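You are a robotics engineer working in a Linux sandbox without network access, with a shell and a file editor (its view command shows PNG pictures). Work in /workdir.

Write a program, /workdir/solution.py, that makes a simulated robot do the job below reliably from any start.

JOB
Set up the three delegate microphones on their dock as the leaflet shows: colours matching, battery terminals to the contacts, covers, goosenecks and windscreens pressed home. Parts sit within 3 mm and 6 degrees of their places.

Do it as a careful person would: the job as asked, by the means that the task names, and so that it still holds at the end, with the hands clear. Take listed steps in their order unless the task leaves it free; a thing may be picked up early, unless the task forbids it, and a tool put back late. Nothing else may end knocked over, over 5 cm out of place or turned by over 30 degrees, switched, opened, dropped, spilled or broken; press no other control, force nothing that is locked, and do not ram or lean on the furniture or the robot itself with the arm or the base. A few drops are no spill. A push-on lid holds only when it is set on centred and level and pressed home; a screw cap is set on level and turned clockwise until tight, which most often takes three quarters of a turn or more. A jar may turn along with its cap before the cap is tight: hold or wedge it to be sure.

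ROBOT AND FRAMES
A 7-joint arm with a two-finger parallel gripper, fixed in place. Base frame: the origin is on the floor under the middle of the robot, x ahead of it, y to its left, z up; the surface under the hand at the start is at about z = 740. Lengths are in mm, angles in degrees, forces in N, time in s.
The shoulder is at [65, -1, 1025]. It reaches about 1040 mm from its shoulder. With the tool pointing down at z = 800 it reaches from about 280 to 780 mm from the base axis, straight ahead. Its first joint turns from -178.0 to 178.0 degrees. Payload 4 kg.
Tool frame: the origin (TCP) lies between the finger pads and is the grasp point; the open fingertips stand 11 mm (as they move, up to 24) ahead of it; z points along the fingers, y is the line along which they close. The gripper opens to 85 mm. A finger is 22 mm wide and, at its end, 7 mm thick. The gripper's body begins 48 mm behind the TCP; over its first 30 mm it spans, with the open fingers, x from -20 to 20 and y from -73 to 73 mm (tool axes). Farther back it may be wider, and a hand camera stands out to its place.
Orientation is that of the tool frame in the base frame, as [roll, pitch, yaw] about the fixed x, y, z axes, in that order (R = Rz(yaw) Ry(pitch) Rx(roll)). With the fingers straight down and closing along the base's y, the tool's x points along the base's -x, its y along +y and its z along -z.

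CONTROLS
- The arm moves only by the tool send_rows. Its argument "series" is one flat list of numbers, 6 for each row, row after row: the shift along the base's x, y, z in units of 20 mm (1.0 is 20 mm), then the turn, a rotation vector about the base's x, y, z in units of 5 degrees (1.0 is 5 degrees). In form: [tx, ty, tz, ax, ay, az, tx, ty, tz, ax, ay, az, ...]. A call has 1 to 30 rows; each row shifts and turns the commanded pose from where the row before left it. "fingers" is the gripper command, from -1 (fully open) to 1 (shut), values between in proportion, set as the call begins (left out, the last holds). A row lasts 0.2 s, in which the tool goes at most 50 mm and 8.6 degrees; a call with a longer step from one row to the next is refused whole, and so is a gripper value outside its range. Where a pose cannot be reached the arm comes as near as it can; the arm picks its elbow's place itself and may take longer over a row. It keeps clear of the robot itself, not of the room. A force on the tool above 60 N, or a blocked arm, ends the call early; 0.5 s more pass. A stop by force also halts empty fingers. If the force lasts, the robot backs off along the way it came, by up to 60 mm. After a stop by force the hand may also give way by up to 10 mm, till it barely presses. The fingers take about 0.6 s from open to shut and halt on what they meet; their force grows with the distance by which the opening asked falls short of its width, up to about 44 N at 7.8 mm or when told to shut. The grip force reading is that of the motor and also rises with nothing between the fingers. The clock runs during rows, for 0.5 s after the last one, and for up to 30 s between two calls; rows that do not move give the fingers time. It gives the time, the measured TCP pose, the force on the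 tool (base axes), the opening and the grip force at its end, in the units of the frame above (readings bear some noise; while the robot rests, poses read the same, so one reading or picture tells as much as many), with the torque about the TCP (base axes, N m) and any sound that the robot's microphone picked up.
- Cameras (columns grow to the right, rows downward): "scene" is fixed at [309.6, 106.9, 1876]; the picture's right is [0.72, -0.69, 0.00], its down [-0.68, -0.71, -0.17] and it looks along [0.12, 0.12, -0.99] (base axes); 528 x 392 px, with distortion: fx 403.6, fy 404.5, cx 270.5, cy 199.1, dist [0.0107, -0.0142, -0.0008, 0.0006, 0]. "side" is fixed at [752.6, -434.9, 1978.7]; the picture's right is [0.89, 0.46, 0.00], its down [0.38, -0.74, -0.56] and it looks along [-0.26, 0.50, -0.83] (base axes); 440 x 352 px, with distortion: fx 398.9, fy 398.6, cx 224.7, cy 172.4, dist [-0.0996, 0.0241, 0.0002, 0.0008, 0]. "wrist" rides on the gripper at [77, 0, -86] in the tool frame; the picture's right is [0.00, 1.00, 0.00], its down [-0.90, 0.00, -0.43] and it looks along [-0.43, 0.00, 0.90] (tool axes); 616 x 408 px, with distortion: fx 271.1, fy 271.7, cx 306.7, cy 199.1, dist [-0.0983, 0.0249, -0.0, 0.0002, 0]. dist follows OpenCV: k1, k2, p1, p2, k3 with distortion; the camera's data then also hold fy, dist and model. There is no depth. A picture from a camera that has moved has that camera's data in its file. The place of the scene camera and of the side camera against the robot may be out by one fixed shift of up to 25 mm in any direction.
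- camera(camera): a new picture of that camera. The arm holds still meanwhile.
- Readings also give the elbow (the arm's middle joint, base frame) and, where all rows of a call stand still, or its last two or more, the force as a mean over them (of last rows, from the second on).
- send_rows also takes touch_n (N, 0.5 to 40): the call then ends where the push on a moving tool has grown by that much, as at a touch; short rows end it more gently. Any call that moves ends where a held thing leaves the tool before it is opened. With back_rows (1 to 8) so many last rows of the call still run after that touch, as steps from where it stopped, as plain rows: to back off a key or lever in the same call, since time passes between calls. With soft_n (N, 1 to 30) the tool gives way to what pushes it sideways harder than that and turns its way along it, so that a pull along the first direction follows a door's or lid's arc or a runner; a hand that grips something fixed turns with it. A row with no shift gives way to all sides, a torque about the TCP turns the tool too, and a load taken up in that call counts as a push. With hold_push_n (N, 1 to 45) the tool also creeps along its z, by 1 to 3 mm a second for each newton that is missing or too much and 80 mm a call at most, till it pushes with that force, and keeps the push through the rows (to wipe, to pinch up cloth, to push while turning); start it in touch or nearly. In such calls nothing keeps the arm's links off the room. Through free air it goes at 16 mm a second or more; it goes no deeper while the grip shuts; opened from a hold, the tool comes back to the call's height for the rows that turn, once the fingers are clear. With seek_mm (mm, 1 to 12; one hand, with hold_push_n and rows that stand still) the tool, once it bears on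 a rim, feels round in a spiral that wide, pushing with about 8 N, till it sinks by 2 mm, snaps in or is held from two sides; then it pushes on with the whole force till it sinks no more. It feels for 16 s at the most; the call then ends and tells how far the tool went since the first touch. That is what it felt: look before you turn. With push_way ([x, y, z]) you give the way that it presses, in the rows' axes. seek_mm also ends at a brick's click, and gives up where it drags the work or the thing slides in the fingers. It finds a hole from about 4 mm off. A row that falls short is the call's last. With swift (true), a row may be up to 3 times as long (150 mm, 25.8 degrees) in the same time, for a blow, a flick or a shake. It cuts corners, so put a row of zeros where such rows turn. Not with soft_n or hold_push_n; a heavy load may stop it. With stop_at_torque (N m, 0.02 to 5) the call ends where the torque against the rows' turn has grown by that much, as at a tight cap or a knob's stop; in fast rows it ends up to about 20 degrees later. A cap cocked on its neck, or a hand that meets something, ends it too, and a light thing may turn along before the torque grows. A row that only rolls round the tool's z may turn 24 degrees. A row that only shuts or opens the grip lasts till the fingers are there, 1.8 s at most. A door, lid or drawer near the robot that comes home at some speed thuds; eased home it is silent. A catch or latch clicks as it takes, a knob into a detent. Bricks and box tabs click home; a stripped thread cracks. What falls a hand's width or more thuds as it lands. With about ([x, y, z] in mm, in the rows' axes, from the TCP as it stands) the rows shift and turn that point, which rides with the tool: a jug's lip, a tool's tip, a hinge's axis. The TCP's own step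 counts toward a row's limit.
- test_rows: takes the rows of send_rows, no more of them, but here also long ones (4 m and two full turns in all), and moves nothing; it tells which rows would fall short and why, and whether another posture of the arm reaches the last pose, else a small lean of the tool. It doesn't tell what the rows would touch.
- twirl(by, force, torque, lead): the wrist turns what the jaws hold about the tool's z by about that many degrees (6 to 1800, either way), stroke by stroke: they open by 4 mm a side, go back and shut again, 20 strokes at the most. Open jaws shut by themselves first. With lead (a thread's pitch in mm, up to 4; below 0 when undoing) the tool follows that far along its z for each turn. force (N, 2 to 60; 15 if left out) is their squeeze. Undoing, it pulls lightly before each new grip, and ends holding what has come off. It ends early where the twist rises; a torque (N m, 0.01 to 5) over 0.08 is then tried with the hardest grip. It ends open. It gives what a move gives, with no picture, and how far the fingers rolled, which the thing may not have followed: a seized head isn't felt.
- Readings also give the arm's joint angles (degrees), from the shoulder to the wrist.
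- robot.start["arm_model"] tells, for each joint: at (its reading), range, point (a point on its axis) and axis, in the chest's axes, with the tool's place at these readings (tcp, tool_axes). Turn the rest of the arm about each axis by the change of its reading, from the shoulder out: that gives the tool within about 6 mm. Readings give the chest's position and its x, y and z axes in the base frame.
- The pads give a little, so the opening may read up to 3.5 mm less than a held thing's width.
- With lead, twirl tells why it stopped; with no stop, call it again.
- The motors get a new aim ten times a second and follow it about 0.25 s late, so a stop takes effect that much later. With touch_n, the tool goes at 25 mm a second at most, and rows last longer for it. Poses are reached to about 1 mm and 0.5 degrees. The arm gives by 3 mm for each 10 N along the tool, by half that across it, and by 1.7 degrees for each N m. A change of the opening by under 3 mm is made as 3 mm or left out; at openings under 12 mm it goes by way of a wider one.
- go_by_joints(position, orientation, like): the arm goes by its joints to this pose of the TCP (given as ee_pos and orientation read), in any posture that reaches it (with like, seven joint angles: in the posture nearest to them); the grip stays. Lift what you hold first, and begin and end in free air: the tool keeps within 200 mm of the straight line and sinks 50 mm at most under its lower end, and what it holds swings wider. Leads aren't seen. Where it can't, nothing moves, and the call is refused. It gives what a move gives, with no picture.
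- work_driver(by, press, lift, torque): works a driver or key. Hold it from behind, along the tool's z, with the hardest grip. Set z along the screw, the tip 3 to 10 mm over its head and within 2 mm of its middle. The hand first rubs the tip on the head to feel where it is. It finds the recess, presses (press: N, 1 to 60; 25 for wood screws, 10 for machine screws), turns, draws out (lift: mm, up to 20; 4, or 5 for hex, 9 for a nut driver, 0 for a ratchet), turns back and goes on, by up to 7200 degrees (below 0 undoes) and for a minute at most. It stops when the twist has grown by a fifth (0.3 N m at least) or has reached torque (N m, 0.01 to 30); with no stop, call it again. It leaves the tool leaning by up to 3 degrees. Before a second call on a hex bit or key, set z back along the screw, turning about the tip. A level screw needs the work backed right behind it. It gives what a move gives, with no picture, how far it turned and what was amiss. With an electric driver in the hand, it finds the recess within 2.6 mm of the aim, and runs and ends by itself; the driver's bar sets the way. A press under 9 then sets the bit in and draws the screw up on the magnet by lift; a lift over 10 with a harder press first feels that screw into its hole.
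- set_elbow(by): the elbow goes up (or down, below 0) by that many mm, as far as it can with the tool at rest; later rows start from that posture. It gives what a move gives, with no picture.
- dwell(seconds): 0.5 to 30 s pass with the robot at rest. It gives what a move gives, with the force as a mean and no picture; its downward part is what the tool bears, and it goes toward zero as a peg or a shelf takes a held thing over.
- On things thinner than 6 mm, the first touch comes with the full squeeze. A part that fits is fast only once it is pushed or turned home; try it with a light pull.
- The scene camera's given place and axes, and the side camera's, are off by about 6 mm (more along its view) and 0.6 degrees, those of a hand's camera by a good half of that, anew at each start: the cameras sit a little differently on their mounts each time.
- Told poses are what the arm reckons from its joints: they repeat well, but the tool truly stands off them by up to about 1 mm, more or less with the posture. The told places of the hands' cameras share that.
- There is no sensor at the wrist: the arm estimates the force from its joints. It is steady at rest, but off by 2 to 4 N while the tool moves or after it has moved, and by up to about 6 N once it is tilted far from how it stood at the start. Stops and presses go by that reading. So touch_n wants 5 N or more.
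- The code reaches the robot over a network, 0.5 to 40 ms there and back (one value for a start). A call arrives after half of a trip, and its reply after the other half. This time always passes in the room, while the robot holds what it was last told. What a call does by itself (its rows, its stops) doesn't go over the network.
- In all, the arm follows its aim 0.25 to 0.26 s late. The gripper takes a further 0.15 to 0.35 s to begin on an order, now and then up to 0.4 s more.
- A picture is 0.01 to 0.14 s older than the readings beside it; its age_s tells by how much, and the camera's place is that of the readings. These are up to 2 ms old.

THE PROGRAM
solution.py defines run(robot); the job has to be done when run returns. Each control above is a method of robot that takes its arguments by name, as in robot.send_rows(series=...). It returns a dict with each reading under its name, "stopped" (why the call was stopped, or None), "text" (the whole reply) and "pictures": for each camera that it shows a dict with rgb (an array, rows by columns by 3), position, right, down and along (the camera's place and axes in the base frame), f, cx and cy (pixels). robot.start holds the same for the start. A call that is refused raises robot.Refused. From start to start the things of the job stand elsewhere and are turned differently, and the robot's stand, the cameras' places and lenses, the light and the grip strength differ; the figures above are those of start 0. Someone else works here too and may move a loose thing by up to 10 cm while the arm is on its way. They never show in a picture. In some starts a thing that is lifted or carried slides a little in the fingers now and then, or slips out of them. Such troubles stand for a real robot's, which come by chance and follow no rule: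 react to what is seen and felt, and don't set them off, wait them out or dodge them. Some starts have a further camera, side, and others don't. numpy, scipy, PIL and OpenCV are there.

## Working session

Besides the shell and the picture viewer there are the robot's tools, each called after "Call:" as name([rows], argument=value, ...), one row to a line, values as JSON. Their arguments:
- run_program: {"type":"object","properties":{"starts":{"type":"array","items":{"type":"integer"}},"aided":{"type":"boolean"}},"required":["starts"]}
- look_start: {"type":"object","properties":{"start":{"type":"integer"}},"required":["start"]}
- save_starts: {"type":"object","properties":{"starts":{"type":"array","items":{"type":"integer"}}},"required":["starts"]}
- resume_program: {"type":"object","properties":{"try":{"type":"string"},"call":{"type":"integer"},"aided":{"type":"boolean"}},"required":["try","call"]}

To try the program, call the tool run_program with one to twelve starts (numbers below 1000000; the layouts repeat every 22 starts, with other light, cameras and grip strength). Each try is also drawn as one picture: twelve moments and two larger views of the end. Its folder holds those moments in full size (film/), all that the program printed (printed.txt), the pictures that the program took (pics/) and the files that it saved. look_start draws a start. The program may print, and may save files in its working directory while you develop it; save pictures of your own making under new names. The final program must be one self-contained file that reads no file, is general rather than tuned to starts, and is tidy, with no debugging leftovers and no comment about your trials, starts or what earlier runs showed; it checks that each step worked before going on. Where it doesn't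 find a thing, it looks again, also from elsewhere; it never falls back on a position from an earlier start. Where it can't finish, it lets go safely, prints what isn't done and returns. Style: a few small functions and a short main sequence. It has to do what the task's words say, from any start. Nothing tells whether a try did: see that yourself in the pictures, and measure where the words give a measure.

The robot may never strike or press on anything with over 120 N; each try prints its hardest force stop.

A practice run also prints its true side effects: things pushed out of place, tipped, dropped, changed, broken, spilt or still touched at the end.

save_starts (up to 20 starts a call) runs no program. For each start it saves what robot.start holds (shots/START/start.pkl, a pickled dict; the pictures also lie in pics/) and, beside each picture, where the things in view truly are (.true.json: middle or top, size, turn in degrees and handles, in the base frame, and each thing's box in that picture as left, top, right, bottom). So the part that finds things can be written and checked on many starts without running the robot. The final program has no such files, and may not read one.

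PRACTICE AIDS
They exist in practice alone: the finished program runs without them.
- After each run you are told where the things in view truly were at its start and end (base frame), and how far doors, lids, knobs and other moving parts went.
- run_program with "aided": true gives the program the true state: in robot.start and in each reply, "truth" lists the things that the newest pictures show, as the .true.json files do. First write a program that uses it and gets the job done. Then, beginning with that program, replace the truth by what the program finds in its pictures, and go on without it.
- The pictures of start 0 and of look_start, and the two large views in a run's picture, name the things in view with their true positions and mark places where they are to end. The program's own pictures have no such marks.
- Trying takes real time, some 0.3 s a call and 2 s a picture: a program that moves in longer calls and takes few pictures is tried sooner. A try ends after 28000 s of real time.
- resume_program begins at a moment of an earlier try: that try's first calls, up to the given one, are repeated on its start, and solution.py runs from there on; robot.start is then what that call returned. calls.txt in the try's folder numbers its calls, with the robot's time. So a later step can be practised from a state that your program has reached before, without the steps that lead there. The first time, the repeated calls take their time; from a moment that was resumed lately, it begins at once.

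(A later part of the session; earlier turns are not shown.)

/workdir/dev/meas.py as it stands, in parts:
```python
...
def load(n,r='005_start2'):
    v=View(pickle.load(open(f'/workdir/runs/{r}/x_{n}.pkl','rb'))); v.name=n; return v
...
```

View /workdir/start0/pics/000_scene.png

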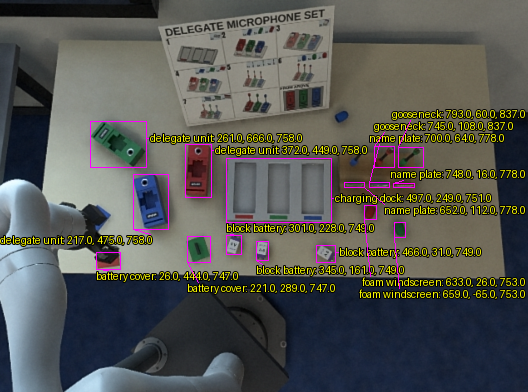

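```bash
cd /workdir && cat dev/mont.py && cat dev/e4.py && python3 dev/mont.py runs/004_start2 2 1 x_leaf0 && ls runs/005_start2 runs/007_start0
```

```text
import sys,cv2,numpy as np
# usage: mont.py dir scale cols name1 name2 ... -> v/a.png
d,sc,cols=sys.argv[1],float(sys.argv[2]),int(sys.argv[3])
out='v/a.png'
names=sys.argv[4:]
if names[0].startswith('-o'): out=f'v/{names[0][2:]}.png'; names=names[1:]
ims=[]
for n in names:
    crop=None
    if ':' in n: n,c=n.split(':'); crop=[int(x) for x in c.split(',')]
    im=cv2.imread(f'{d}/{n}.png')
    if crop: im=im[crop[1]:crop[3],crop[0]:crop[2]]
    im=cv2.resize(im,None,fx=sc,fy=sc,interpolation=cv2.INTER_CUBIC)
    cv2.putText(im,n,(5,15),0,0.55,(0,255,255),1)
    ims.append(im)
h=max(i.shape[0] for i in ims); w=max(i.shape[1] for i in ims)
ims=[cv2.copyMakeBorder(i,0,h-i.shape[0],0,w-i.shape[1],0) for i in ims]
while len(ims)%cols: ims.append(np.zeros_like(ims[0]))
cv2.imwrite(out,np.vstack([np.hstack(ims[i:i+cols]) for i in range(0,len(ims),cols)]))
def run(robot):
    a = Arm(robot)
    tr = robot.start['truth']
    pickle.dump(tr, open('truth.pkl', 'wb'))
    things = tr['things'] if isinstance(tr, dict) and 'things' in tr else tr
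    if isinstance(things, dict): things = [t for v in things.values() for t in (v['things'] if isinstance(v, dict) else v)]
    dock = [t for t in things if t['name'] == 'charging dock'][0]['centre']
    side = 1 if a.st['joint angles'][6] > 0 else -1
    def cyl(r, th, z): return np.array([60 + r * np.cos(np.radians(th)), r * np.sin(np.radians(th)), z])
    th0 = np.degrees(np.arctan2(a.p[1], a.p[0] - 60))
    a.go(cyl(460, th0, 1130), down(th0 + side * 120, 0))
    ths = np.linspace(-55, 85, 6)
    if th0 > 15: ths = ths[::-1]
    a.go(cyl(460, th0, 1130), down(th0 + side * 90, 15))
    for i, th in enumerate(ths):
        if abs(th - th0) > 35: a.go(cyl(460, (th + th0) / 2, 1130), down((th + th0) / 2 + side * 90, 15))
        a.go(cyl(460, th, 1130), down(th + side * 90, 15), pad=1); a.snap(f'x_s{i}'); th0 = th
    th = np.degrees(np.arctan2(dock[1], dock[0] - 60))
    a.go(cyl(460, (th + th0) / 2, 1100), down((th + th0) / 2 + side * 90, 15))
    for i, (tw, tilt) in enumerate([(110, 0), (0, 20), (-110, 0)]):
        p, R = a.view([dock[0], dock[1], 763], 330, th + side * tw, tilt)
        a.go(p, R, pad=1); a.snap(f'x_c{i}')
runs/005_start2:
calls.txt
film
film.png
pics
printed.txt
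solution.py
x_bat0.pkl
x_bat0.png
x_bat1.pkl
x_bat1.png
x_cover0.pkl
x_cover0.png
x_cover1.pkl
x_cover1.png
x_dock0.pkl
x_dock0.png
x_dock1.pkl
x_dock1.png
x_dock2.pkl
x_dock2.png
x_dock3.pkl
x_dock3.png
x_dock4.pkl
x_dock4.png
x_dock5.pkl
x_dock5.png
x_dock6.pkl
x_dock6.png
x_foam0.pkl
x_foam0.png
x_foam1.pkl
x_foam1.png
x_foam2.pkl
x_foam2.png
x_rack0.pkl
x_rack0.png
x_rack1.pkl
x_rack1.png
x_rack2.pkl
x_rack2.png
x_rack3.pkl
x_rack3.png
x_rack4.pkl
x_rack4.png
x_unit0.pkl
x_unit0.png
x_unit1.pkl
x_unit1.png
x_unit2.pkl
x_unit2.png
x_unit3.pkl
x_unit3.png
x_unit4.pkl
x_unit4.png
x_unit5.pkl
x_unit5.png
x_unit6.pkl
x_unit6.png

runs/007_start0:
calls.txt
film
film.png
pics
printed.txt
solution.py
truth.pkl
x_c0.pkl
x_c0.png
x_c1.pkl
x_c1.png
x_c2.pkl
x_c2.png
x_s0.pkl
x_s0.png
x_s1.pkl
x_s1.png
x_s2.pkl
x_s2.png
x_s3.pkl
x_s3.png
x_s4.pkl
x_s4.png
x_s5.pkl
x_s5.png
```

View /workdir/v/a.png

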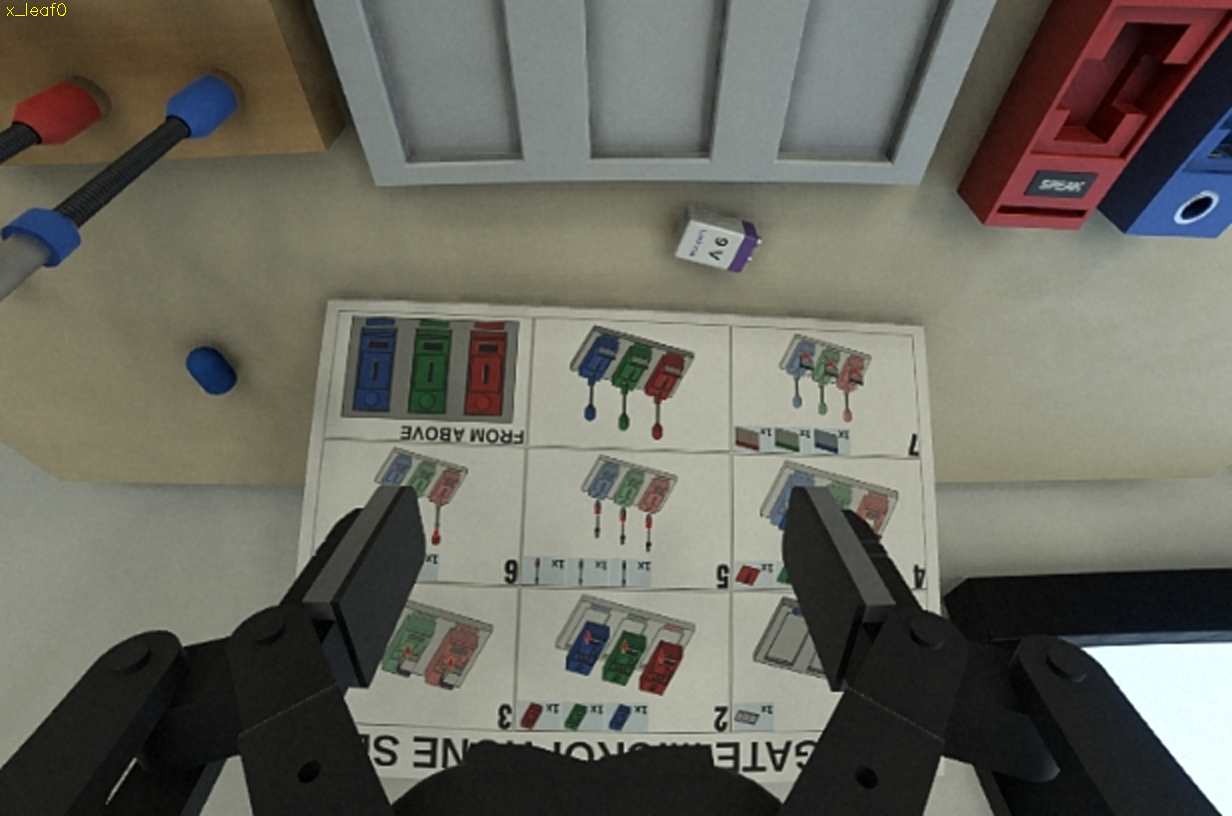

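```bash
cd /workdir && python3 dev/mont.py runs/005_start2 1 3 x_unit0 x_unit3 x_cover0 x_bat0 x_foam0 x_foam1 x_rack0 x_rack2 x_rack3 && python3 dev/mont.py runs/007_start0 1 3 -ob x_s0 x_s1 x_s2 x_s3 x_s4 x_s5 x_c0 x_c1 x_c2
```

```text
(no output)
```

View /workdir/v/a.png

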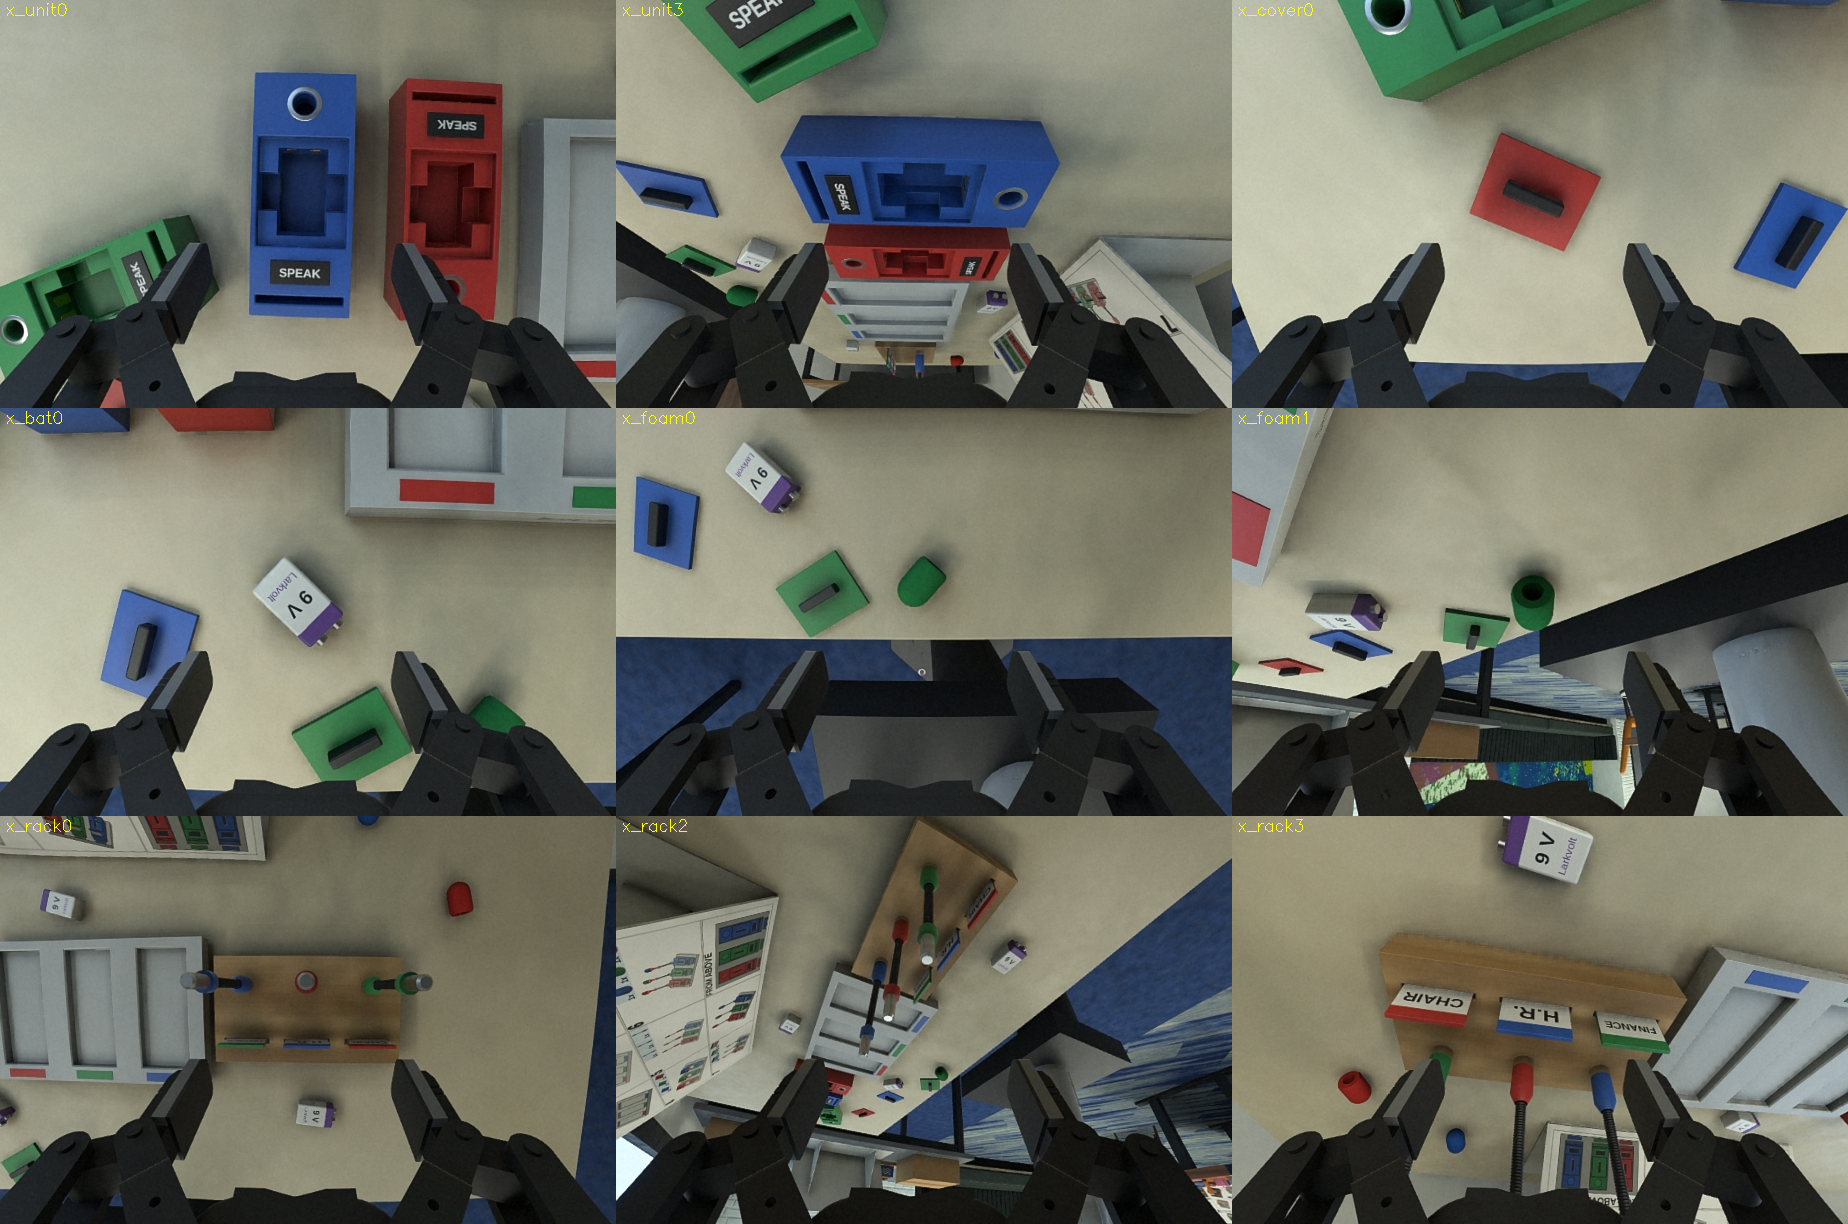

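View /workdir/v/b.png

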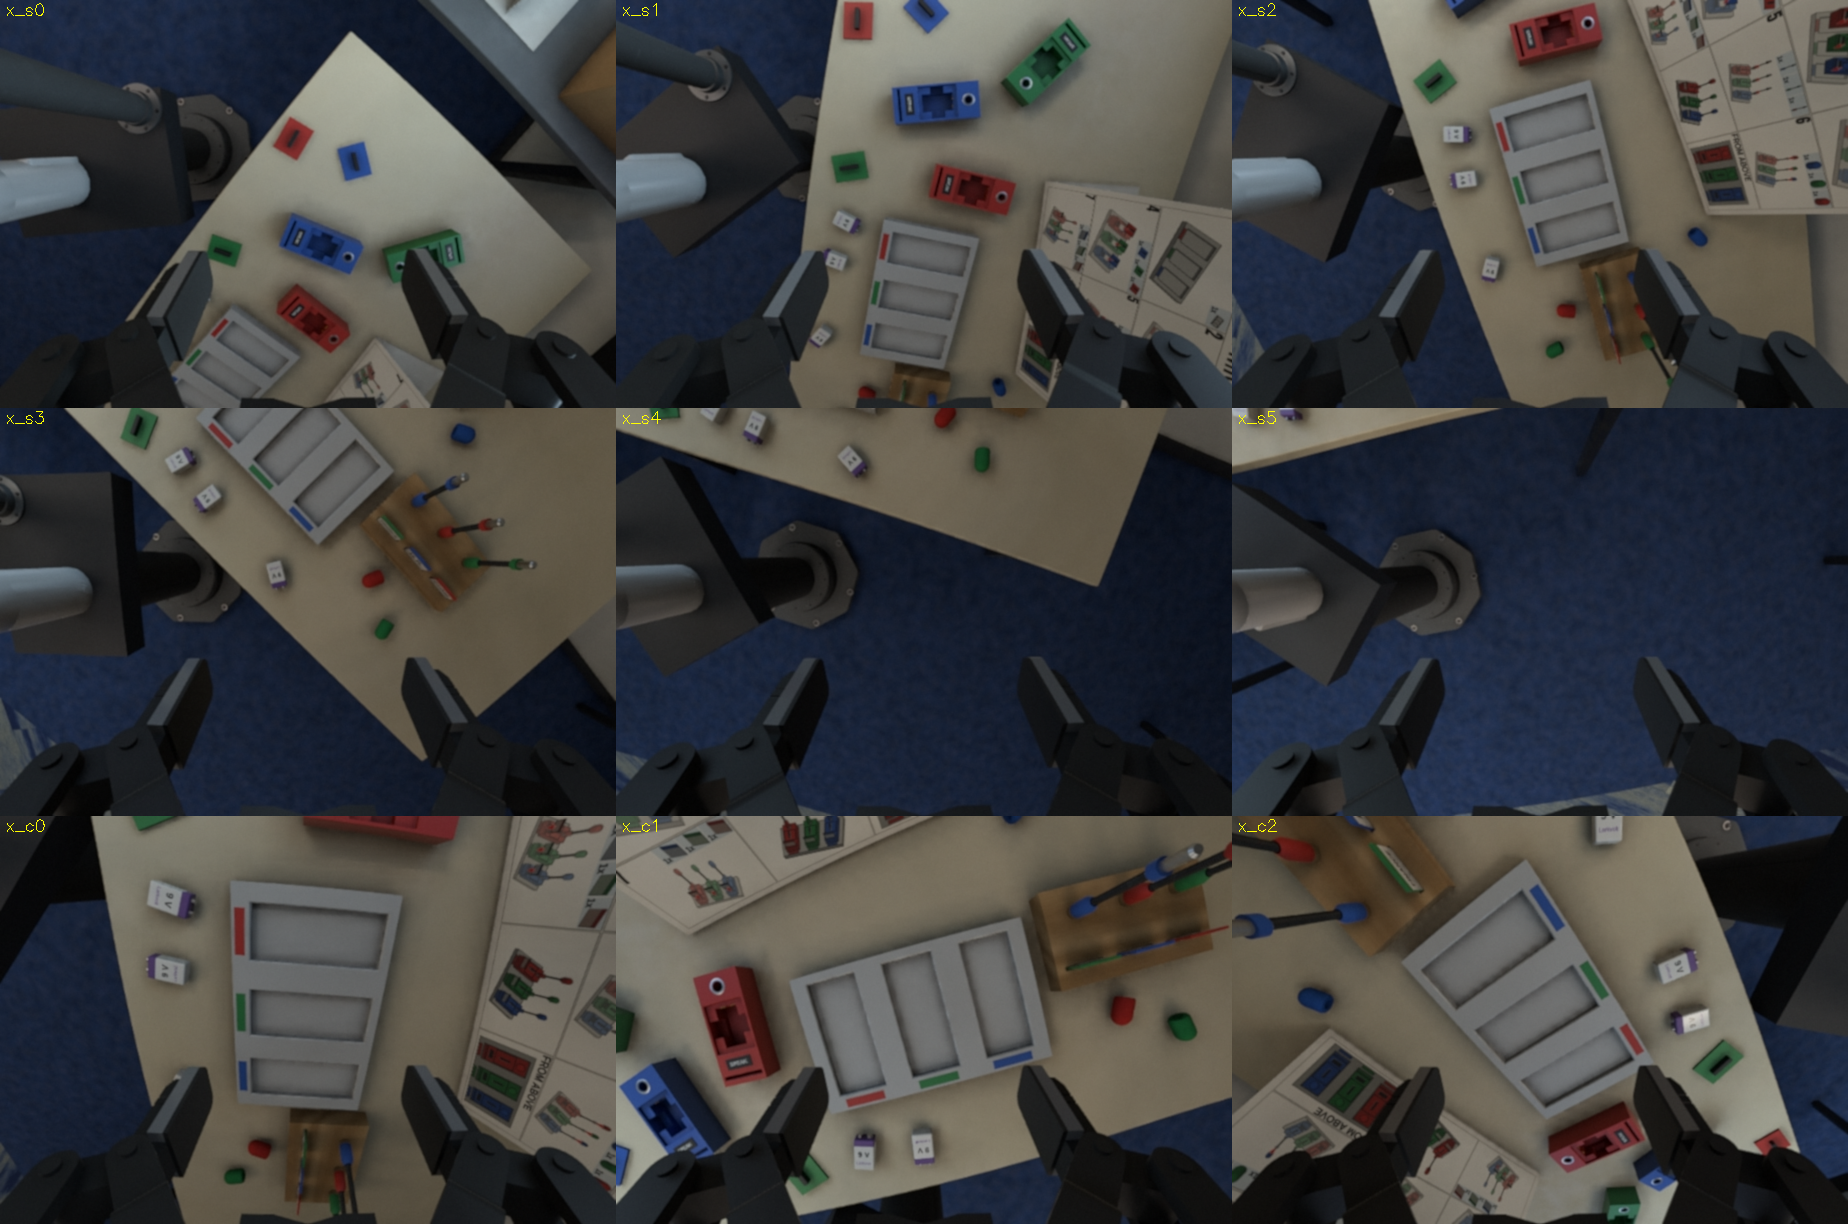

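```bash
cd /workdir && python3 -c "
import pickle,numpy as np
for s in (0,5,9,13,23):
    d=pickle.load(open(f'shots/{s}/start.pkl','rb')); print(s,d['chest position'],d['chest axes'],d['ee_pos'],d['orientation'],d['joint angles'])
print(d['arm_model'])
t=pickle.load(open('runs/007_start2/truth.pkl','rb'))
for x in t: print({k:v for k,v in x.items() if k not in ('box',)})
"; cat tab.py
```

```text
0 [0.1, -0.0, 1025.0] [[1.0, 0.0, 0.0], [0.0, 1.0, 0.0], [0.0, 0.0, 1.0]] [114.9, 412.4, 1010.3] [-180.0, 0.0, 179.9] [81.6, 16.7, -0.9, 93.4, 0.3, 69.9, 97.4]
5 [-0.1, -0.1, 1024.9] [[1.0, -0.0002, 0.0], [0.0002, 1.0, 0.0], [0.0, 0.0, 1.0]] [245.7, 383.0, 1015.3] [180.0, 0.0, -179.9] [63.6, 17.7, -0.4, 91.0, 0.1, 71.2, 116.0]
9 [0.0, 0.0, 1024.8] [[1.0, -0.0002, 0.0], [0.0002, 1.0, 0.0], [0.0, 0.0, 1.0]] [468.8, 146.8, 1044.0] [180.0, 0.0, -180.0] [-13.3, 25.1, -50.3, 84.3, 19.4, 79.6, 142.2]
13 [-0.2, 0.0, 1024.8] [[1.0, -0.0002, 0.0], [0.0002, 1.0, 0.0], [0.0, 0.0, 1.0]] [541.4, 46.1, 984.8] [-180.0, 0.0, 180.0] [-25.3, 36.5, -53.8, 82.1, 29.6, 76.2, 150.0]
23 [-0.1, 0.3, 1024.9] [[1.0, -0.0002, 0.0], [0.0002, 1.0, 0.0], [0.0, 0.0, 1.0]] [318.6, 331.3, 1038.2] [179.9, 0.0, 180.0] [50.3, 16.1, -2.0, 89.0, 0.6, 74.9, 127.6]
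{'at': [50.3, 16.06, -2.03, 88.98, 0.56, 74.86, 127.65], 'range': [[-175.0, 175.0], [-126.0, 126.0], [-175.0, 175.0], [2.0, 145.0], [-175.0, 175.0], [-117.0, 117.0], [-175.0, 175.0]], 'point': [[60.0, 0.0, -128.4], [64.1, -3.4, 0.0], [106.2, 37.3, 202.2], [138.4, 86.0, 404.4], [256.1, 249.4, 350.4], [318.4, 330.5, 322.9], [318.4, 330.9, 155.4]], 'axis': [[0.0, 0.0, 1.0], [-0.7694, 0.6388, 0.0], [-0.1768, -0.2129, -0.961], [-0.7907, 0.6121, 0.0098], [-0.5892, -0.7652, 0.2594], [-0.7923, 0.6102, 0.0003], [-0.0008, -0.0016, 1.0]], 'slides': [False, False, False, False, False, False, False], 'tcp': [318.5, 331.1, 13.4], 'tool_axes': [[-1.0, -0.0008, -0.0008], [-0.0008, 1.0, 0.0016], [0.0008, 0.0016, -1.0]]}
{'name': 'charging dock', 'centre': [505.0, 51.0, 751.0], 'size': [290.0, 175.0, 23.0], 'yaw': -90.0, 'tilt': 0, 'foot_top_z': [740.0, 763.0]}
{'name': 'delegate unit', 'centre': [539.0, 264.0, 758.0], 'size': [58.0, 140.0, 36.0], 'yaw': 89.0, 'tilt': 0, 'foot_top_z': [740.0, 776.0]}
{'name': 'block battery', 'centre': [639.0, 95.0, 749.0], 'size': [26.0, 48.0, 18.0], 'yaw': -16.0, 'tilt': 0, 'foot_top_z': [740.0, 757.0]}
{'name': 'name plate', 'centre': [473.0, -282.0, 778.0], 'size': [48.0, 3.0, 44.0], 'yaw': -90.0, 'tilt': 0, 'foot_top_z': [756.0, 800.0]}
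{'name': 'delegate unit', 'centre': [475.0, 487.0, 758.0], 'size': [58.0, 140.0, 36.0], 'yaw': 22.0, 'tilt': 0, 'foot_top_z': [740.0, 776.0]}
{'name': 'block battery', 'centre': [377.0, -226.0, 749.0], 'size': [26.0, 48.0, 18.0], 'yaw': 173.0, 'tilt': 0, 'foot_top_z': [740.0, 757.0]}
{'name': 'name plate', 'centre': [474.0, -146.0, 778.0], 'size': [48.0, 3.0, 44.0], 'yaw': -90.0, 'tilt': 0, 'foot_top_z': [756.0, 800.0]}
{'name': 'delegate unit', 'centre': [542.0, 351.0, 758.0], 'size': [58.0, 140.0, 36.0], 'yaw': -91.0, 'tilt': 0, 'foot_top_z': [740.0, 776.0]}
{'name': 'block battery', 'centre': [368.0, 221.0, 749.0], 'size': [26.0, 48.0, 18.0], 'yaw': 136.0, 'tilt': 0, 'foot_top_z': [740.0, 757.0]}
{'name': 'name plate', 'centre': [473.0, -214.0, 778.0], 'size': [48.0, 3.0, 44.0], 'yaw': -90.0, 'tilt': 0, 'foot_top_z': [756.0, 800.0]}
{'name': 'battery cover', 'centre': [370.0, 480.0, 747.0], 'size': [50.0, 61.0, 14.0], 'yaw': -24.0, 'tilt': 0, 'foot_top_z': [740.0, 754.0]}
{'name': 'gooseneck', 'centre': [536.0, -215.0, 837.0], 'size': [18.0, 18.0, 165.0], 'yaw': 0.0, 'tilt': 0, 'foot_top_z': [754.0, 919.0]}
{'name': 'foam windscreen', 'centre': [640.0, -393.0, 753.0], 'size': [26.0, 26.0, 37.0], 'yaw': -61.0, 'tilt': 90, 'foot_top_z': [740.0, 766.0]}
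{'name': 'battery cover', 'centre': [280.0, 189.0, 747.0], 'size': [50.0, 61.0, 14.0], 'yaw': 30.0, 'tilt': 0, 'foot_top_z': [740.0, 754.0]}
{'name': 'gooseneck', 'centre': [536.0, -283.0, 837.0], 'size': [18.0, 18.0, 165.0], 'yaw': 0.0, 'tilt': 0, 'foot_top_z': [754.0, 919.0]}
{'name': 'foam windscreen', 'centre': [291.0, 109.0, 753.0], 'size': [26.0, 26.0, 37.0], 'yaw': 139.0, 'tilt': 90, 'foot_top_z': [740.0, 766.0]}
import json,pickle,numpy as np
for i in range(26):
    d=pickle.load(open(f'shots/{i}/start.pkl','rb'))
    th={}
    for c in d['pictures']:
        for x in json.load(open(f'shots/{i}/pics/000_{c}.true.json'))['things']:
            th[(x['name'],tuple(x['centre']))]=x
    print('==',i,list(d['pictures']),d['ee_pos'],d['orientation'],d['joint angles'],d['chest position'],d['arm_model']['point'][1])
    by={}
    for (n,c),x in th.items(): by.setdefault(n,[]).append(x)
    for n in sorted(by):
        print('   ',n,by[n][0]['size'],' '.join('(%d,%d,%d|%d,%d r%d)'%(*x['centre'],x['yaw'],x['tilt'],np.hypot(x['centre'][0]-60,x['centre'][1])) for x in by[n]))
```

```bash
cd /workdir && cat > dev/core0.py <<'EOF'
import numpy as np, cv2, pickle, time
from numpy.linalg import inv, norm
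from scipy.spatial.transform import Rotation as Rot
SHOULDER = np.array([60., 0., 1025.]); HAND = 309.5
def frame(x=0, y=0, z=0, roll=0, pitch=0, yaw=0):
    T = np.eye(4); T[:3, :3] = Rot.from_euler('xyz', [roll, pitch, yaw], degrees=True).as_matrix(); T[:3, 3] = x, y, z
    return T
def twist(v):
    T = np.eye(4); T[:3, :3] = Rot.from_rotvec(v[3:], degrees=True).as_matrix(); T[:3, 3] = v[:3]
    return T
def between(A, B):
    return np.r_[B[:3, 3] - A[:3, 3], Rot.from_matrix(B[:3, :3] @ A[:3, :3].T).as_rotvec(degrees=True)]
def moved(T, v):
    M = twist(np.r_[v, 0, 0, 0][:6]); M[:3, :3] = M[:3, :3] @ T[:3, :3]; M[:3, 3] += T[:3, 3]
    return M
def up(T, dz): return moved(T, [0, 0, dz])
def polar(T):
    w = T[:3, 3] - HAND * T[:3, 2] - SHOULDER
    az = np.degrees(np.arctan2(w[1], w[0]))
    L = (frame(yaw=-az) @ T @ frame(roll=180))[:3, :3]
    axis = np.cross([0, 0, 1], L[:, 2]); sw = axis / (norm(axis) + 1e-12) * np.degrees(np.arccos(np.clip(L[2, 2], -1, 1)))
    M = Rot.from_rotvec(-sw, degrees=True).as_matrix() @ L
    return np.array([np.hypot(w[0], w[1]), az, T[2, 3], sw[0], sw[1], np.degrees(np.arctan2(M[1, 0], M[0, 0]))])
def unpolar(c):
    T = frame(yaw=c[1]) @ twist([0, 0, 0, c[3], c[4], 0]) @ frame(roll=180, yaw=c[5])
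    T[:2, 3] = SHOULDER[:2] + c[0] * np.array([np.cos(np.radians(c[1])), np.sin(np.radians(c[1]))]) + HAND * T[:2, 2]; T[2, 3] = c[2]
    return T
def grasp(point, heading, tilt=0, ahead=0, lean=0):
    return frame(*point, roll=180, yaw=heading) @ frame(pitch=tilt) @ frame(roll=lean) @ frame(z=-ahead)
class Arm:
    def __init__(s, robot):
        s.robot = robot; s.state = robot.start; s.aim = s.pose; s.n = 0
    @property
    def pose(s): return frame(*s.state['ee_pos'], *s.state['orientation'])
    def show(s, tag):
        st = s.state
        print(tag, 't', st['t'], 'p', st['ee_pos'], st['orientation'], 'F', st['force'], 'w', st['gripper_width'], st['finger_force'], 'q', np.round(st['joint angles']).astype(int).tolist(), '|', st['stopped'] and st['stopped'][:150], {k: v for k, v in st.items() if k not in KNOWN})
    def rows(s, rows, **kw):
        for i in range(0, len(rows), 30):
            s.state = s.robot.send_rows(series=(np.array(rows[i:i + 30]) / [20, 20, 20, 5, 5, 5]).ravel().tolist(), **kw)
            if s.state['stopped']: break
    def follow(s, poses, **kw):
        rows = []
        for T in poses:
            d = between(s.aim, T); n = int(np.ceil(max(norm(d[:3]) / 40, norm(d[3:]) / 8, .01))); rows += [d / n] * n; s.aim = T
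        s.rows(rows, **kw)
        off = between(s.aim, s.pose)
        s.aim = s.pose if s.state['stopped'] or 'hold_push_n' in kw or norm(off) > 3 else moved(s.aim, off * .2)
    def travel(s, T, z):
        a, b = polar(s.aim), polar(T); a2, b2 = a.copy(), b.copy(); a2[2] = max(a[2], z); b2[2] = max(b[2], z)
        n = int(np.ceil(max(abs(a[1] - b[1]) / 3, abs(a[0] - b[0]) / 30, norm(a[3:] - b[3:]) / 7, 1)))
        s.follow([unpolar(c) for c in np.linspace(a2, b2, n + 1)] + [T])
    def fingers(s, w, n=1):
        s.rows([np.zeros(6)] * n, fingers=float(np.clip(1 - 2 * w / 85, -1, 1)))
    def snap(s, tag, cam='wrist'):
        st = s.robot.camera(camera=cam)
        d = dict(st['pictures'][cam]); d['st'] = {k: v for k, v in st.items() if k != 'pictures'}
        pickle.dump(d, open(f'x_{tag}.pkl', 'wb')); cv2.imwrite(f'x_{tag}.png', d['rgb'][..., ::-1])
KNOWN = {'stopped','text','t','ee_pos','orientation','force','mean force','torque','gripper_width','finger_force','joint angles','elbow',"joints allow a turn about the tool's z of",'chest position','chest axes','pictures','truth','arm_model'}
EOF
cat > dev/e5.py <<'EOF'
def run(robot):
    a = Arm(robot)
    def pick(T, w, tag, close=0):
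        a.fingers(w); a.travel(up(T, 60), 900); a.snap(tag + '_pre'); a.follow([T], touch_n=10); a.show(tag + ' down'); a.snap(tag + '_at')
        a.fingers(close); a.show(tag + ' shut'); a.snap(tag + '_shut'); a.follow([up(a.aim, 50)]); a.show(tag + ' lift'); a.snap(tag + '_held')
    dock = frame(505, 51, 740, yaw=-90)
    unit = dock @ frame(-95, 4.5, 13.5)
    G = grasp([0, 2, 12], 90, 0, 19.5)
    pick(frame(542, 351, 740, yaw=-91) @ G, 78, 'unit')
    a.travel(up(unit @ G, 30), 850); a.snap('unit_hover'); a.follow([up(unit @ G, -3)], touch_n=10); a.show('unit in')
    a.fingers(75); a.follow([up(a.aim, 90)]); a.snap('unit_done')
    G = grasp([0, 0, 7.5], -90, 0, 24)
    pick(frame(368, 221, 740, yaw=136) @ G, 45, 'bat')
    goal = unit @ frame(0, 2, 14.5) @ G
    a.travel(up(goal, 35), 850); a.snap('bat_hover'); a.follow([up(goal, -3)], touch_n=8); a.show('bat in')
    a.fingers(31); a.show('bat open'); a.follow([up(a.aim, 70)]); a.snap('bat_done')
    a.fingers(0); a.follow([up(goal, 20)]); a.follow([goal], touch_n=8); a.show('bat touch'); a.follow([up(a.aim, 50)])
    G = grasp([0, 0, 5], 90, 0, 24.3)
    pick(frame(370, 480, 740, yaw=-24) @ G, 30, 'cover')
    goal = unit @ frame(0, 2, 32) @ G
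    a.travel(up(goal, 25), 850); a.snap('cover_hover'); a.follow([up(goal, -3)], touch_n=6); a.show('cover touch'); a.snap('cover_touch')
    for f in (10, 20, 30, 45):
        a.follow([a.aim] * 5, hold_push_n=f); a.show(f'cover push {f}')
    a.fingers(25); a.follow([up(a.aim, 70)]); a.snap('cover_done')
    G = grasp([0, 0, 142], -20, 0, 24.3)
    pick(frame(536, -215, 754) @ G, 30, 'goose')
    a.snap('goose_side', 'side')
    G = grasp([0, 0, 142], 20, 0, 24.3)
    goal = unit @ frame(0, 52, 36, yaw=90) @ G
    a.travel(up(goal, 15), 1110); a.snap('goose_hover'); a.follow([up(goal, -30)], touch_n=6); a.show('goose touch'); a.snap('goose_touch')
    for f in (10, 20, 30, 45):
        a.follow([a.aim] * 5, hold_push_n=f, **({'seek_mm': 3} if f == 10 else {})); a.show(f'goose push {f}'); print(a.state['text'][:0])
    a.fingers(30); a.follow([up(a.aim, 50)]); a.snap('goose_done')
EOF
cat dev/core0.py dev/e5.py > solution.py
```

```text
(no output)
```

Call:
run_program(starts=[2])

```text
start 2: the program ran to its end; ended at 116 s after 76 calls; force stops 0; side effects: none; picture: runs/009_start2/film.png
truly, at the start (base frame, mm): charging dock middle [505.0, 51.0, 751.0], turned -90.0 degrees; delegate unit middle [539.0, 264.0, 758.0], turned 89.0 degrees; block battery middle [639.0, 95.0, 749.0], turned -16.0 degrees; name plate middle [473.0, -282.0, 778.0], turned -90.0 degrees; delegate unit middle [475.0, 487.0, 758.0], turned 22.0 degrees; block battery middle [377.0, -226.0, 749.0], turned 173.0 degrees; name plate middle [474.0, -146.0, 778.0], turned -90.0 degrees; delegate unit middle [542.0, 351.0, 758.0], turned -91.0 degrees; block battery middle [368.0, 221.0, 749.0], turned 136.0 degrees; name plate middle [473.0, -214.0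, 778.0], turned -90.0 degrees; battery cover middle [370.0, 480.0, 747.0], turned -24.0 degrees; gooseneck middle [536.0, -215.0, 837.0], turned 0.0 degrees; foam windscreen middle [640.0, -393.0, 753.0], turned -61.0 degrees; battery cover middle [280.0, 189.0, 747.0], turned 30.0 degrees; gooseneck middle [536.0, -283.0, 837.0], turned 0.0 degrees; foam windscreen middle [291.0, 109.0, 753.0], turned 139.0 degrees
truly, at the end (base frame, mm): charging dock middle [505.0, 51.0, 751.0], turned -90.0 degrees; delegate unit middle [539.0, 264.0, 758.0], turned 89.0 degrees; block battery middle [639.0, 95.0, 749.0], turned -16.0 degrees; name plate middle [473.0, -282.0, 778.0], turned -90.0 degrees; delegate unit middle [475.0, 487.0, 758.0], turned 22.0 degrees; block battery middle [377.0, -226.0, 749.0], turned 173.0 degrees; name plate middle [474.0, -146.0, 778.0], turned -90.0 degrees; delegate unit middle [510.0, 147.0, 772.0], turned -90.0 degrees; name plate middle [473.0, -214.0, 778.0], turned -90.0 degrees; battery cover middle [513.0, 147.0, 793.0], turned -90.0 degrees; gooseneck middle [562.0, 146.0, 856.0], turned 37.0 degrees; foam windscreen middle [640.0, -393.0, 753.0], turned -61.0 degrees; battery cover middle [280.0, 189.0, 747.0], turned 30.0 degrees; gooseneck middle [536.0, -283.0, 837.0], turned 0.0 degrees; foam windscreen middle [291.0, 109.0, 753.0], turned 139.0 degrees; battery cover middle [340.0, 316.0, 747.0], turned 71.0 degrees
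0.2, 66.0] F [-2.0, 0.6, -2.1] w 8.1 38.9 q [49, 49, -15, 76, 13, 57, 0] | None {}
cover touch t 64.1 p [511.5, 145.9, 815.0] [-179.7, 0.1, 0.3] F [-1.0, 1.1, 1.1] w 8.1 39.3 q [18, 38, 0, 99, -1, 43, -17] | stopped in row 1: the force on the tool changed by as much as was asked; the commanded pose now lies on the row's line, as far along as the tool got {'stopped in row 1': "the force on the tool changed by as much as was asked; the commanded pose now lies on the row's line, as far along as the tool got"}
cover push 10 t 65.7 p [512.4, 146.1, 814.8] [-179.7, 0.0, 0.3] F [0.9, -0.1, 7.7] w 8.1 39.1 q [18, 38, 0, 99, -1, 43, -17] | None {}
cover push 20 t 67.3 p [512.5, 146.2, 814.7] [-179.7, -0.1, 0.3] F [-4.2, -1.6, 19.2] w 8.1 38.1 q [18, 38, 0, 99, -1, 43, -17] | None {}
cover push 30 t 68.8 p [512.5, 146.2, 814.5] [-179.7, -0.3, 0.3] F [-5.8, -2.6, 30.6] w 8.1 38.6 q [18, 38, 0, 99, -1, 42, -17] | None {}
cover push 45 t 70.3 p [512.5, 146.3, 814.5] [-179.6, -0.4, 0.3] F [-11.0, -4.2, 45.8] w 8.1 39.4 q [18, 38, 0, 99, -1, 42, -17] | None {}
goose down t 81.3 p [535.7, -214.8, 920.1] [-179.6, 0.3, -20.1] F [-0.8, 0.2, 1.7] w 29.9 0.1 q [-20, 35, 8, 81, -6, 64, 9] | None {}
goose shut t 82.7 p [535.9, -214.8, 920.0] [-179.9, 0.4, -20.1] F [-0.8, 0.7, 0.9] w 9.6 39.1 q [-19, 35, 9, 81, -6, 64, 9] | None {}
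goose lift t 83.7 p [535.8, -214.9, 969.7] [-179.9, 0.4, -20.1] F [0.0, 0.2, -2.1] w 9.6 39.0 q [-19, 32, 9, 76, -5, 72, 8] | None {}
goose touch t 91.0 p [562.2, 146.0, 940.0] [-180.0, 0.0, 20.0] F [-1.7, -0.1, 2.0] w 9.6 38.7 q [14, 34, -3, 79, 2, 67, 2] | stopped in row 2: the force on the tool changed by as much as was asked; the commanded pose now lies on the row's line, as far along as the tool got {'stopped in row 2': "the force on the tool changed by as much as was asked; the commanded pose now lies on the row's line, as far along as the tool got"}
goose push 10 t 108.3 p [562.3, 143.7, 939.4] [-179.6, -0.7, 19.1] F [-0.1, 2.8, 5.6] w 9.6 38.7 q [14, 34, -4, 80, 2, 65, 2] | None {'the tool went since the first touch': [0.0, -2.4, -0.5]}

goose push 20 t 109.8 p [562.3, 143.6, 939.4] [-179.7, -0.8, 20.0] F [-1.4, 1.6, 19.0] w 9.6 38.9 q [13, 34, -4, 80, 2, 65, 3] | None {}

goose push 30 t 111.4 p [563.8, 143.9, 939.4] [-179.6, -1.2, 20.0] F [-3.6, 0.8, 28.9] w 9.6 38.6 q [13, 34, -4, 80, 2, 65, 3] | None {}

goose push 45 t 112.9 p [566.2, 145.1, 939.5] [-179.7, -1.9, 20.0] F [-4.7, 0.9, 44.9] w 9.6 38.5 q [13, 33, -4, 81, 2, 64, 3] | None {}
```

```bash
cd /workdir && cut -c1-230 runs/009_start2/printed.txt | head -16; python3 dev/mont.py runs/009_start2 0.75 4 x_unit_pre x_unit_at x_unit_hover x_unit_done x_bat_at x_bat_held x_bat_hover x_bat_done x_cover_at x_cover_hover x_cover_touch x_cover_done x_goose_at x_goose_hover x_goose_touch x_goose_done
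```

```text
unit down t 12.8 p [543.8, 351.0, 772.7] [179.9, 0.1, -0.9] F [-1.3, -0.1, 0.9] w 78.5 0.0 q [38, 55, 5, 71, -5, 54, -34] | None {}
unit shut t 14.6 p [543.7, 351.1, 773.1] [-180.0, 0.1, -0.9] F [-1.3, 2.2, 2.0] w 58.0 38.3 q [38, 55, 5, 71, -5, 54, -34] | None {}
unit lift t 16.3 p [544.0, 351.1, 821.5] [-180.0, 0.1, -0.9] F [-0.7, -0.3, -2.8] w 58.0 38.4 q [38, 51, 5, 70, -4, 60, -34] | None {}
unit in t 20.9 p [512.3, 146.3, 787.0] [179.8, 0.1, 0.1] F [-0.6, 0.0, -2.0] w 58.0 38.3 q [20, 41, 3, 100, -3, 39, -15] | stopped in row 1: the force on the tool changed by as much as was asked; the commanded pose now lies on the
bat down t 29.8 p [366.9, 221.0, 771.6] [-179.9, 0.0, 45.9] F [-0.5, 0.5, 2.3] w 45.5 0.1 q [31, 36, -6, 119, 9, 25, 2] | None {}
bat shut t 31.7 p [366.9, 220.9, 771.9] [-179.8, 0.0, 45.9] F [-0.3, 0.9, 2.4] w 26.5 38.8 q [31, 36, -7, 119, 9, 25, 2] | None {}
bat lift t 32.7 p [367.2, 220.6, 822.4] [-179.9, 0.0, 45.9] F [-1.0, -0.3, -1.1] w 26.5 38.9 q [29, 29, -8, 117, 7, 34, 3] | None {}
bat in t 39.7 p [512.3, 146.2, 817.8] [179.9, -0.2, 179.9] F [-0.9, 1.7, 0.8] w 26.5 39.0 q [-8, 46, -43, 97, 38, 52, 130] | stopped in row 1: the force on the tool changed by as much as was asked; the commanded pose now lies on t
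bat open t 40.9 p [512.3, 146.2, 817.7] [179.9, -0.2, 179.9] F [-0.7, 1.5, 0.2] w 31.2 0.1 q [-8, 46, -43, 97, 38, 52, 130] | None {}
bat touch t 45.3 p [511.7, 145.4, 822.3] [-179.7, -0.2, 179.9] F [1.5, 0.4, 5.0] w 0.0 28.4 q [-8, 46, -43, 97, 38, 53, 130] | stopped in row 1: the force on the tool changed by as much as was asked; the commanded pose now lies on
cover down t 55.9 p [369.3, 480.2, 768.6] [179.9, 0.3, 66.0] F [-1.9, 1.6, 0.7] w 29.9 0.0 q [50, 54, -14, 78, 14, 51, -1] | None {}
cover shut t 57.3 p [369.5, 480.3, 769.1] [179.9, 0.2, 66.0] F [-2.0, 1.6, 1.1] w 8.1 38.7 q [50, 53, -14, 78, 14, 51, -1] | None {}
cover lift t 58.3 p [370.6, 480.1, 819.7] [179.9, 0.2, 66.0] F [-2.0, 0.6, -2.1] w 8.1 38.9 q [49, 49, -15, 76, 13, 57, 0] | None {}
cover touch t 64.1 p [511.5, 145.9, 815.0] [-179.7, 0.1, 0.3] F [-1.0, 1.1, 1.1] w 8.1 39.3 q [18, 38, 0, 99, -1, 43, -17] | stopped in row 1: the force on the tool changed by as much as was asked; the commanded pose now lies on t
cover push 10 t 65.7 p [512.4, 146.1, 814.8] [-179.7, 0.0, 0.3] F [0.9, -0.1, 7.7] w 8.1 39.1 q [18, 38, 0, 99, -1, 43, -17] | None {}
cover push 20 t 67.3 p [512.5, 146.2, 814.7] [-179.7, -0.1, 0.3] F [-4.2, -1.6, 19.2] w 8.1 38.1 q [18, 38, 0, 99, -1, 43, -17] | None {}
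```

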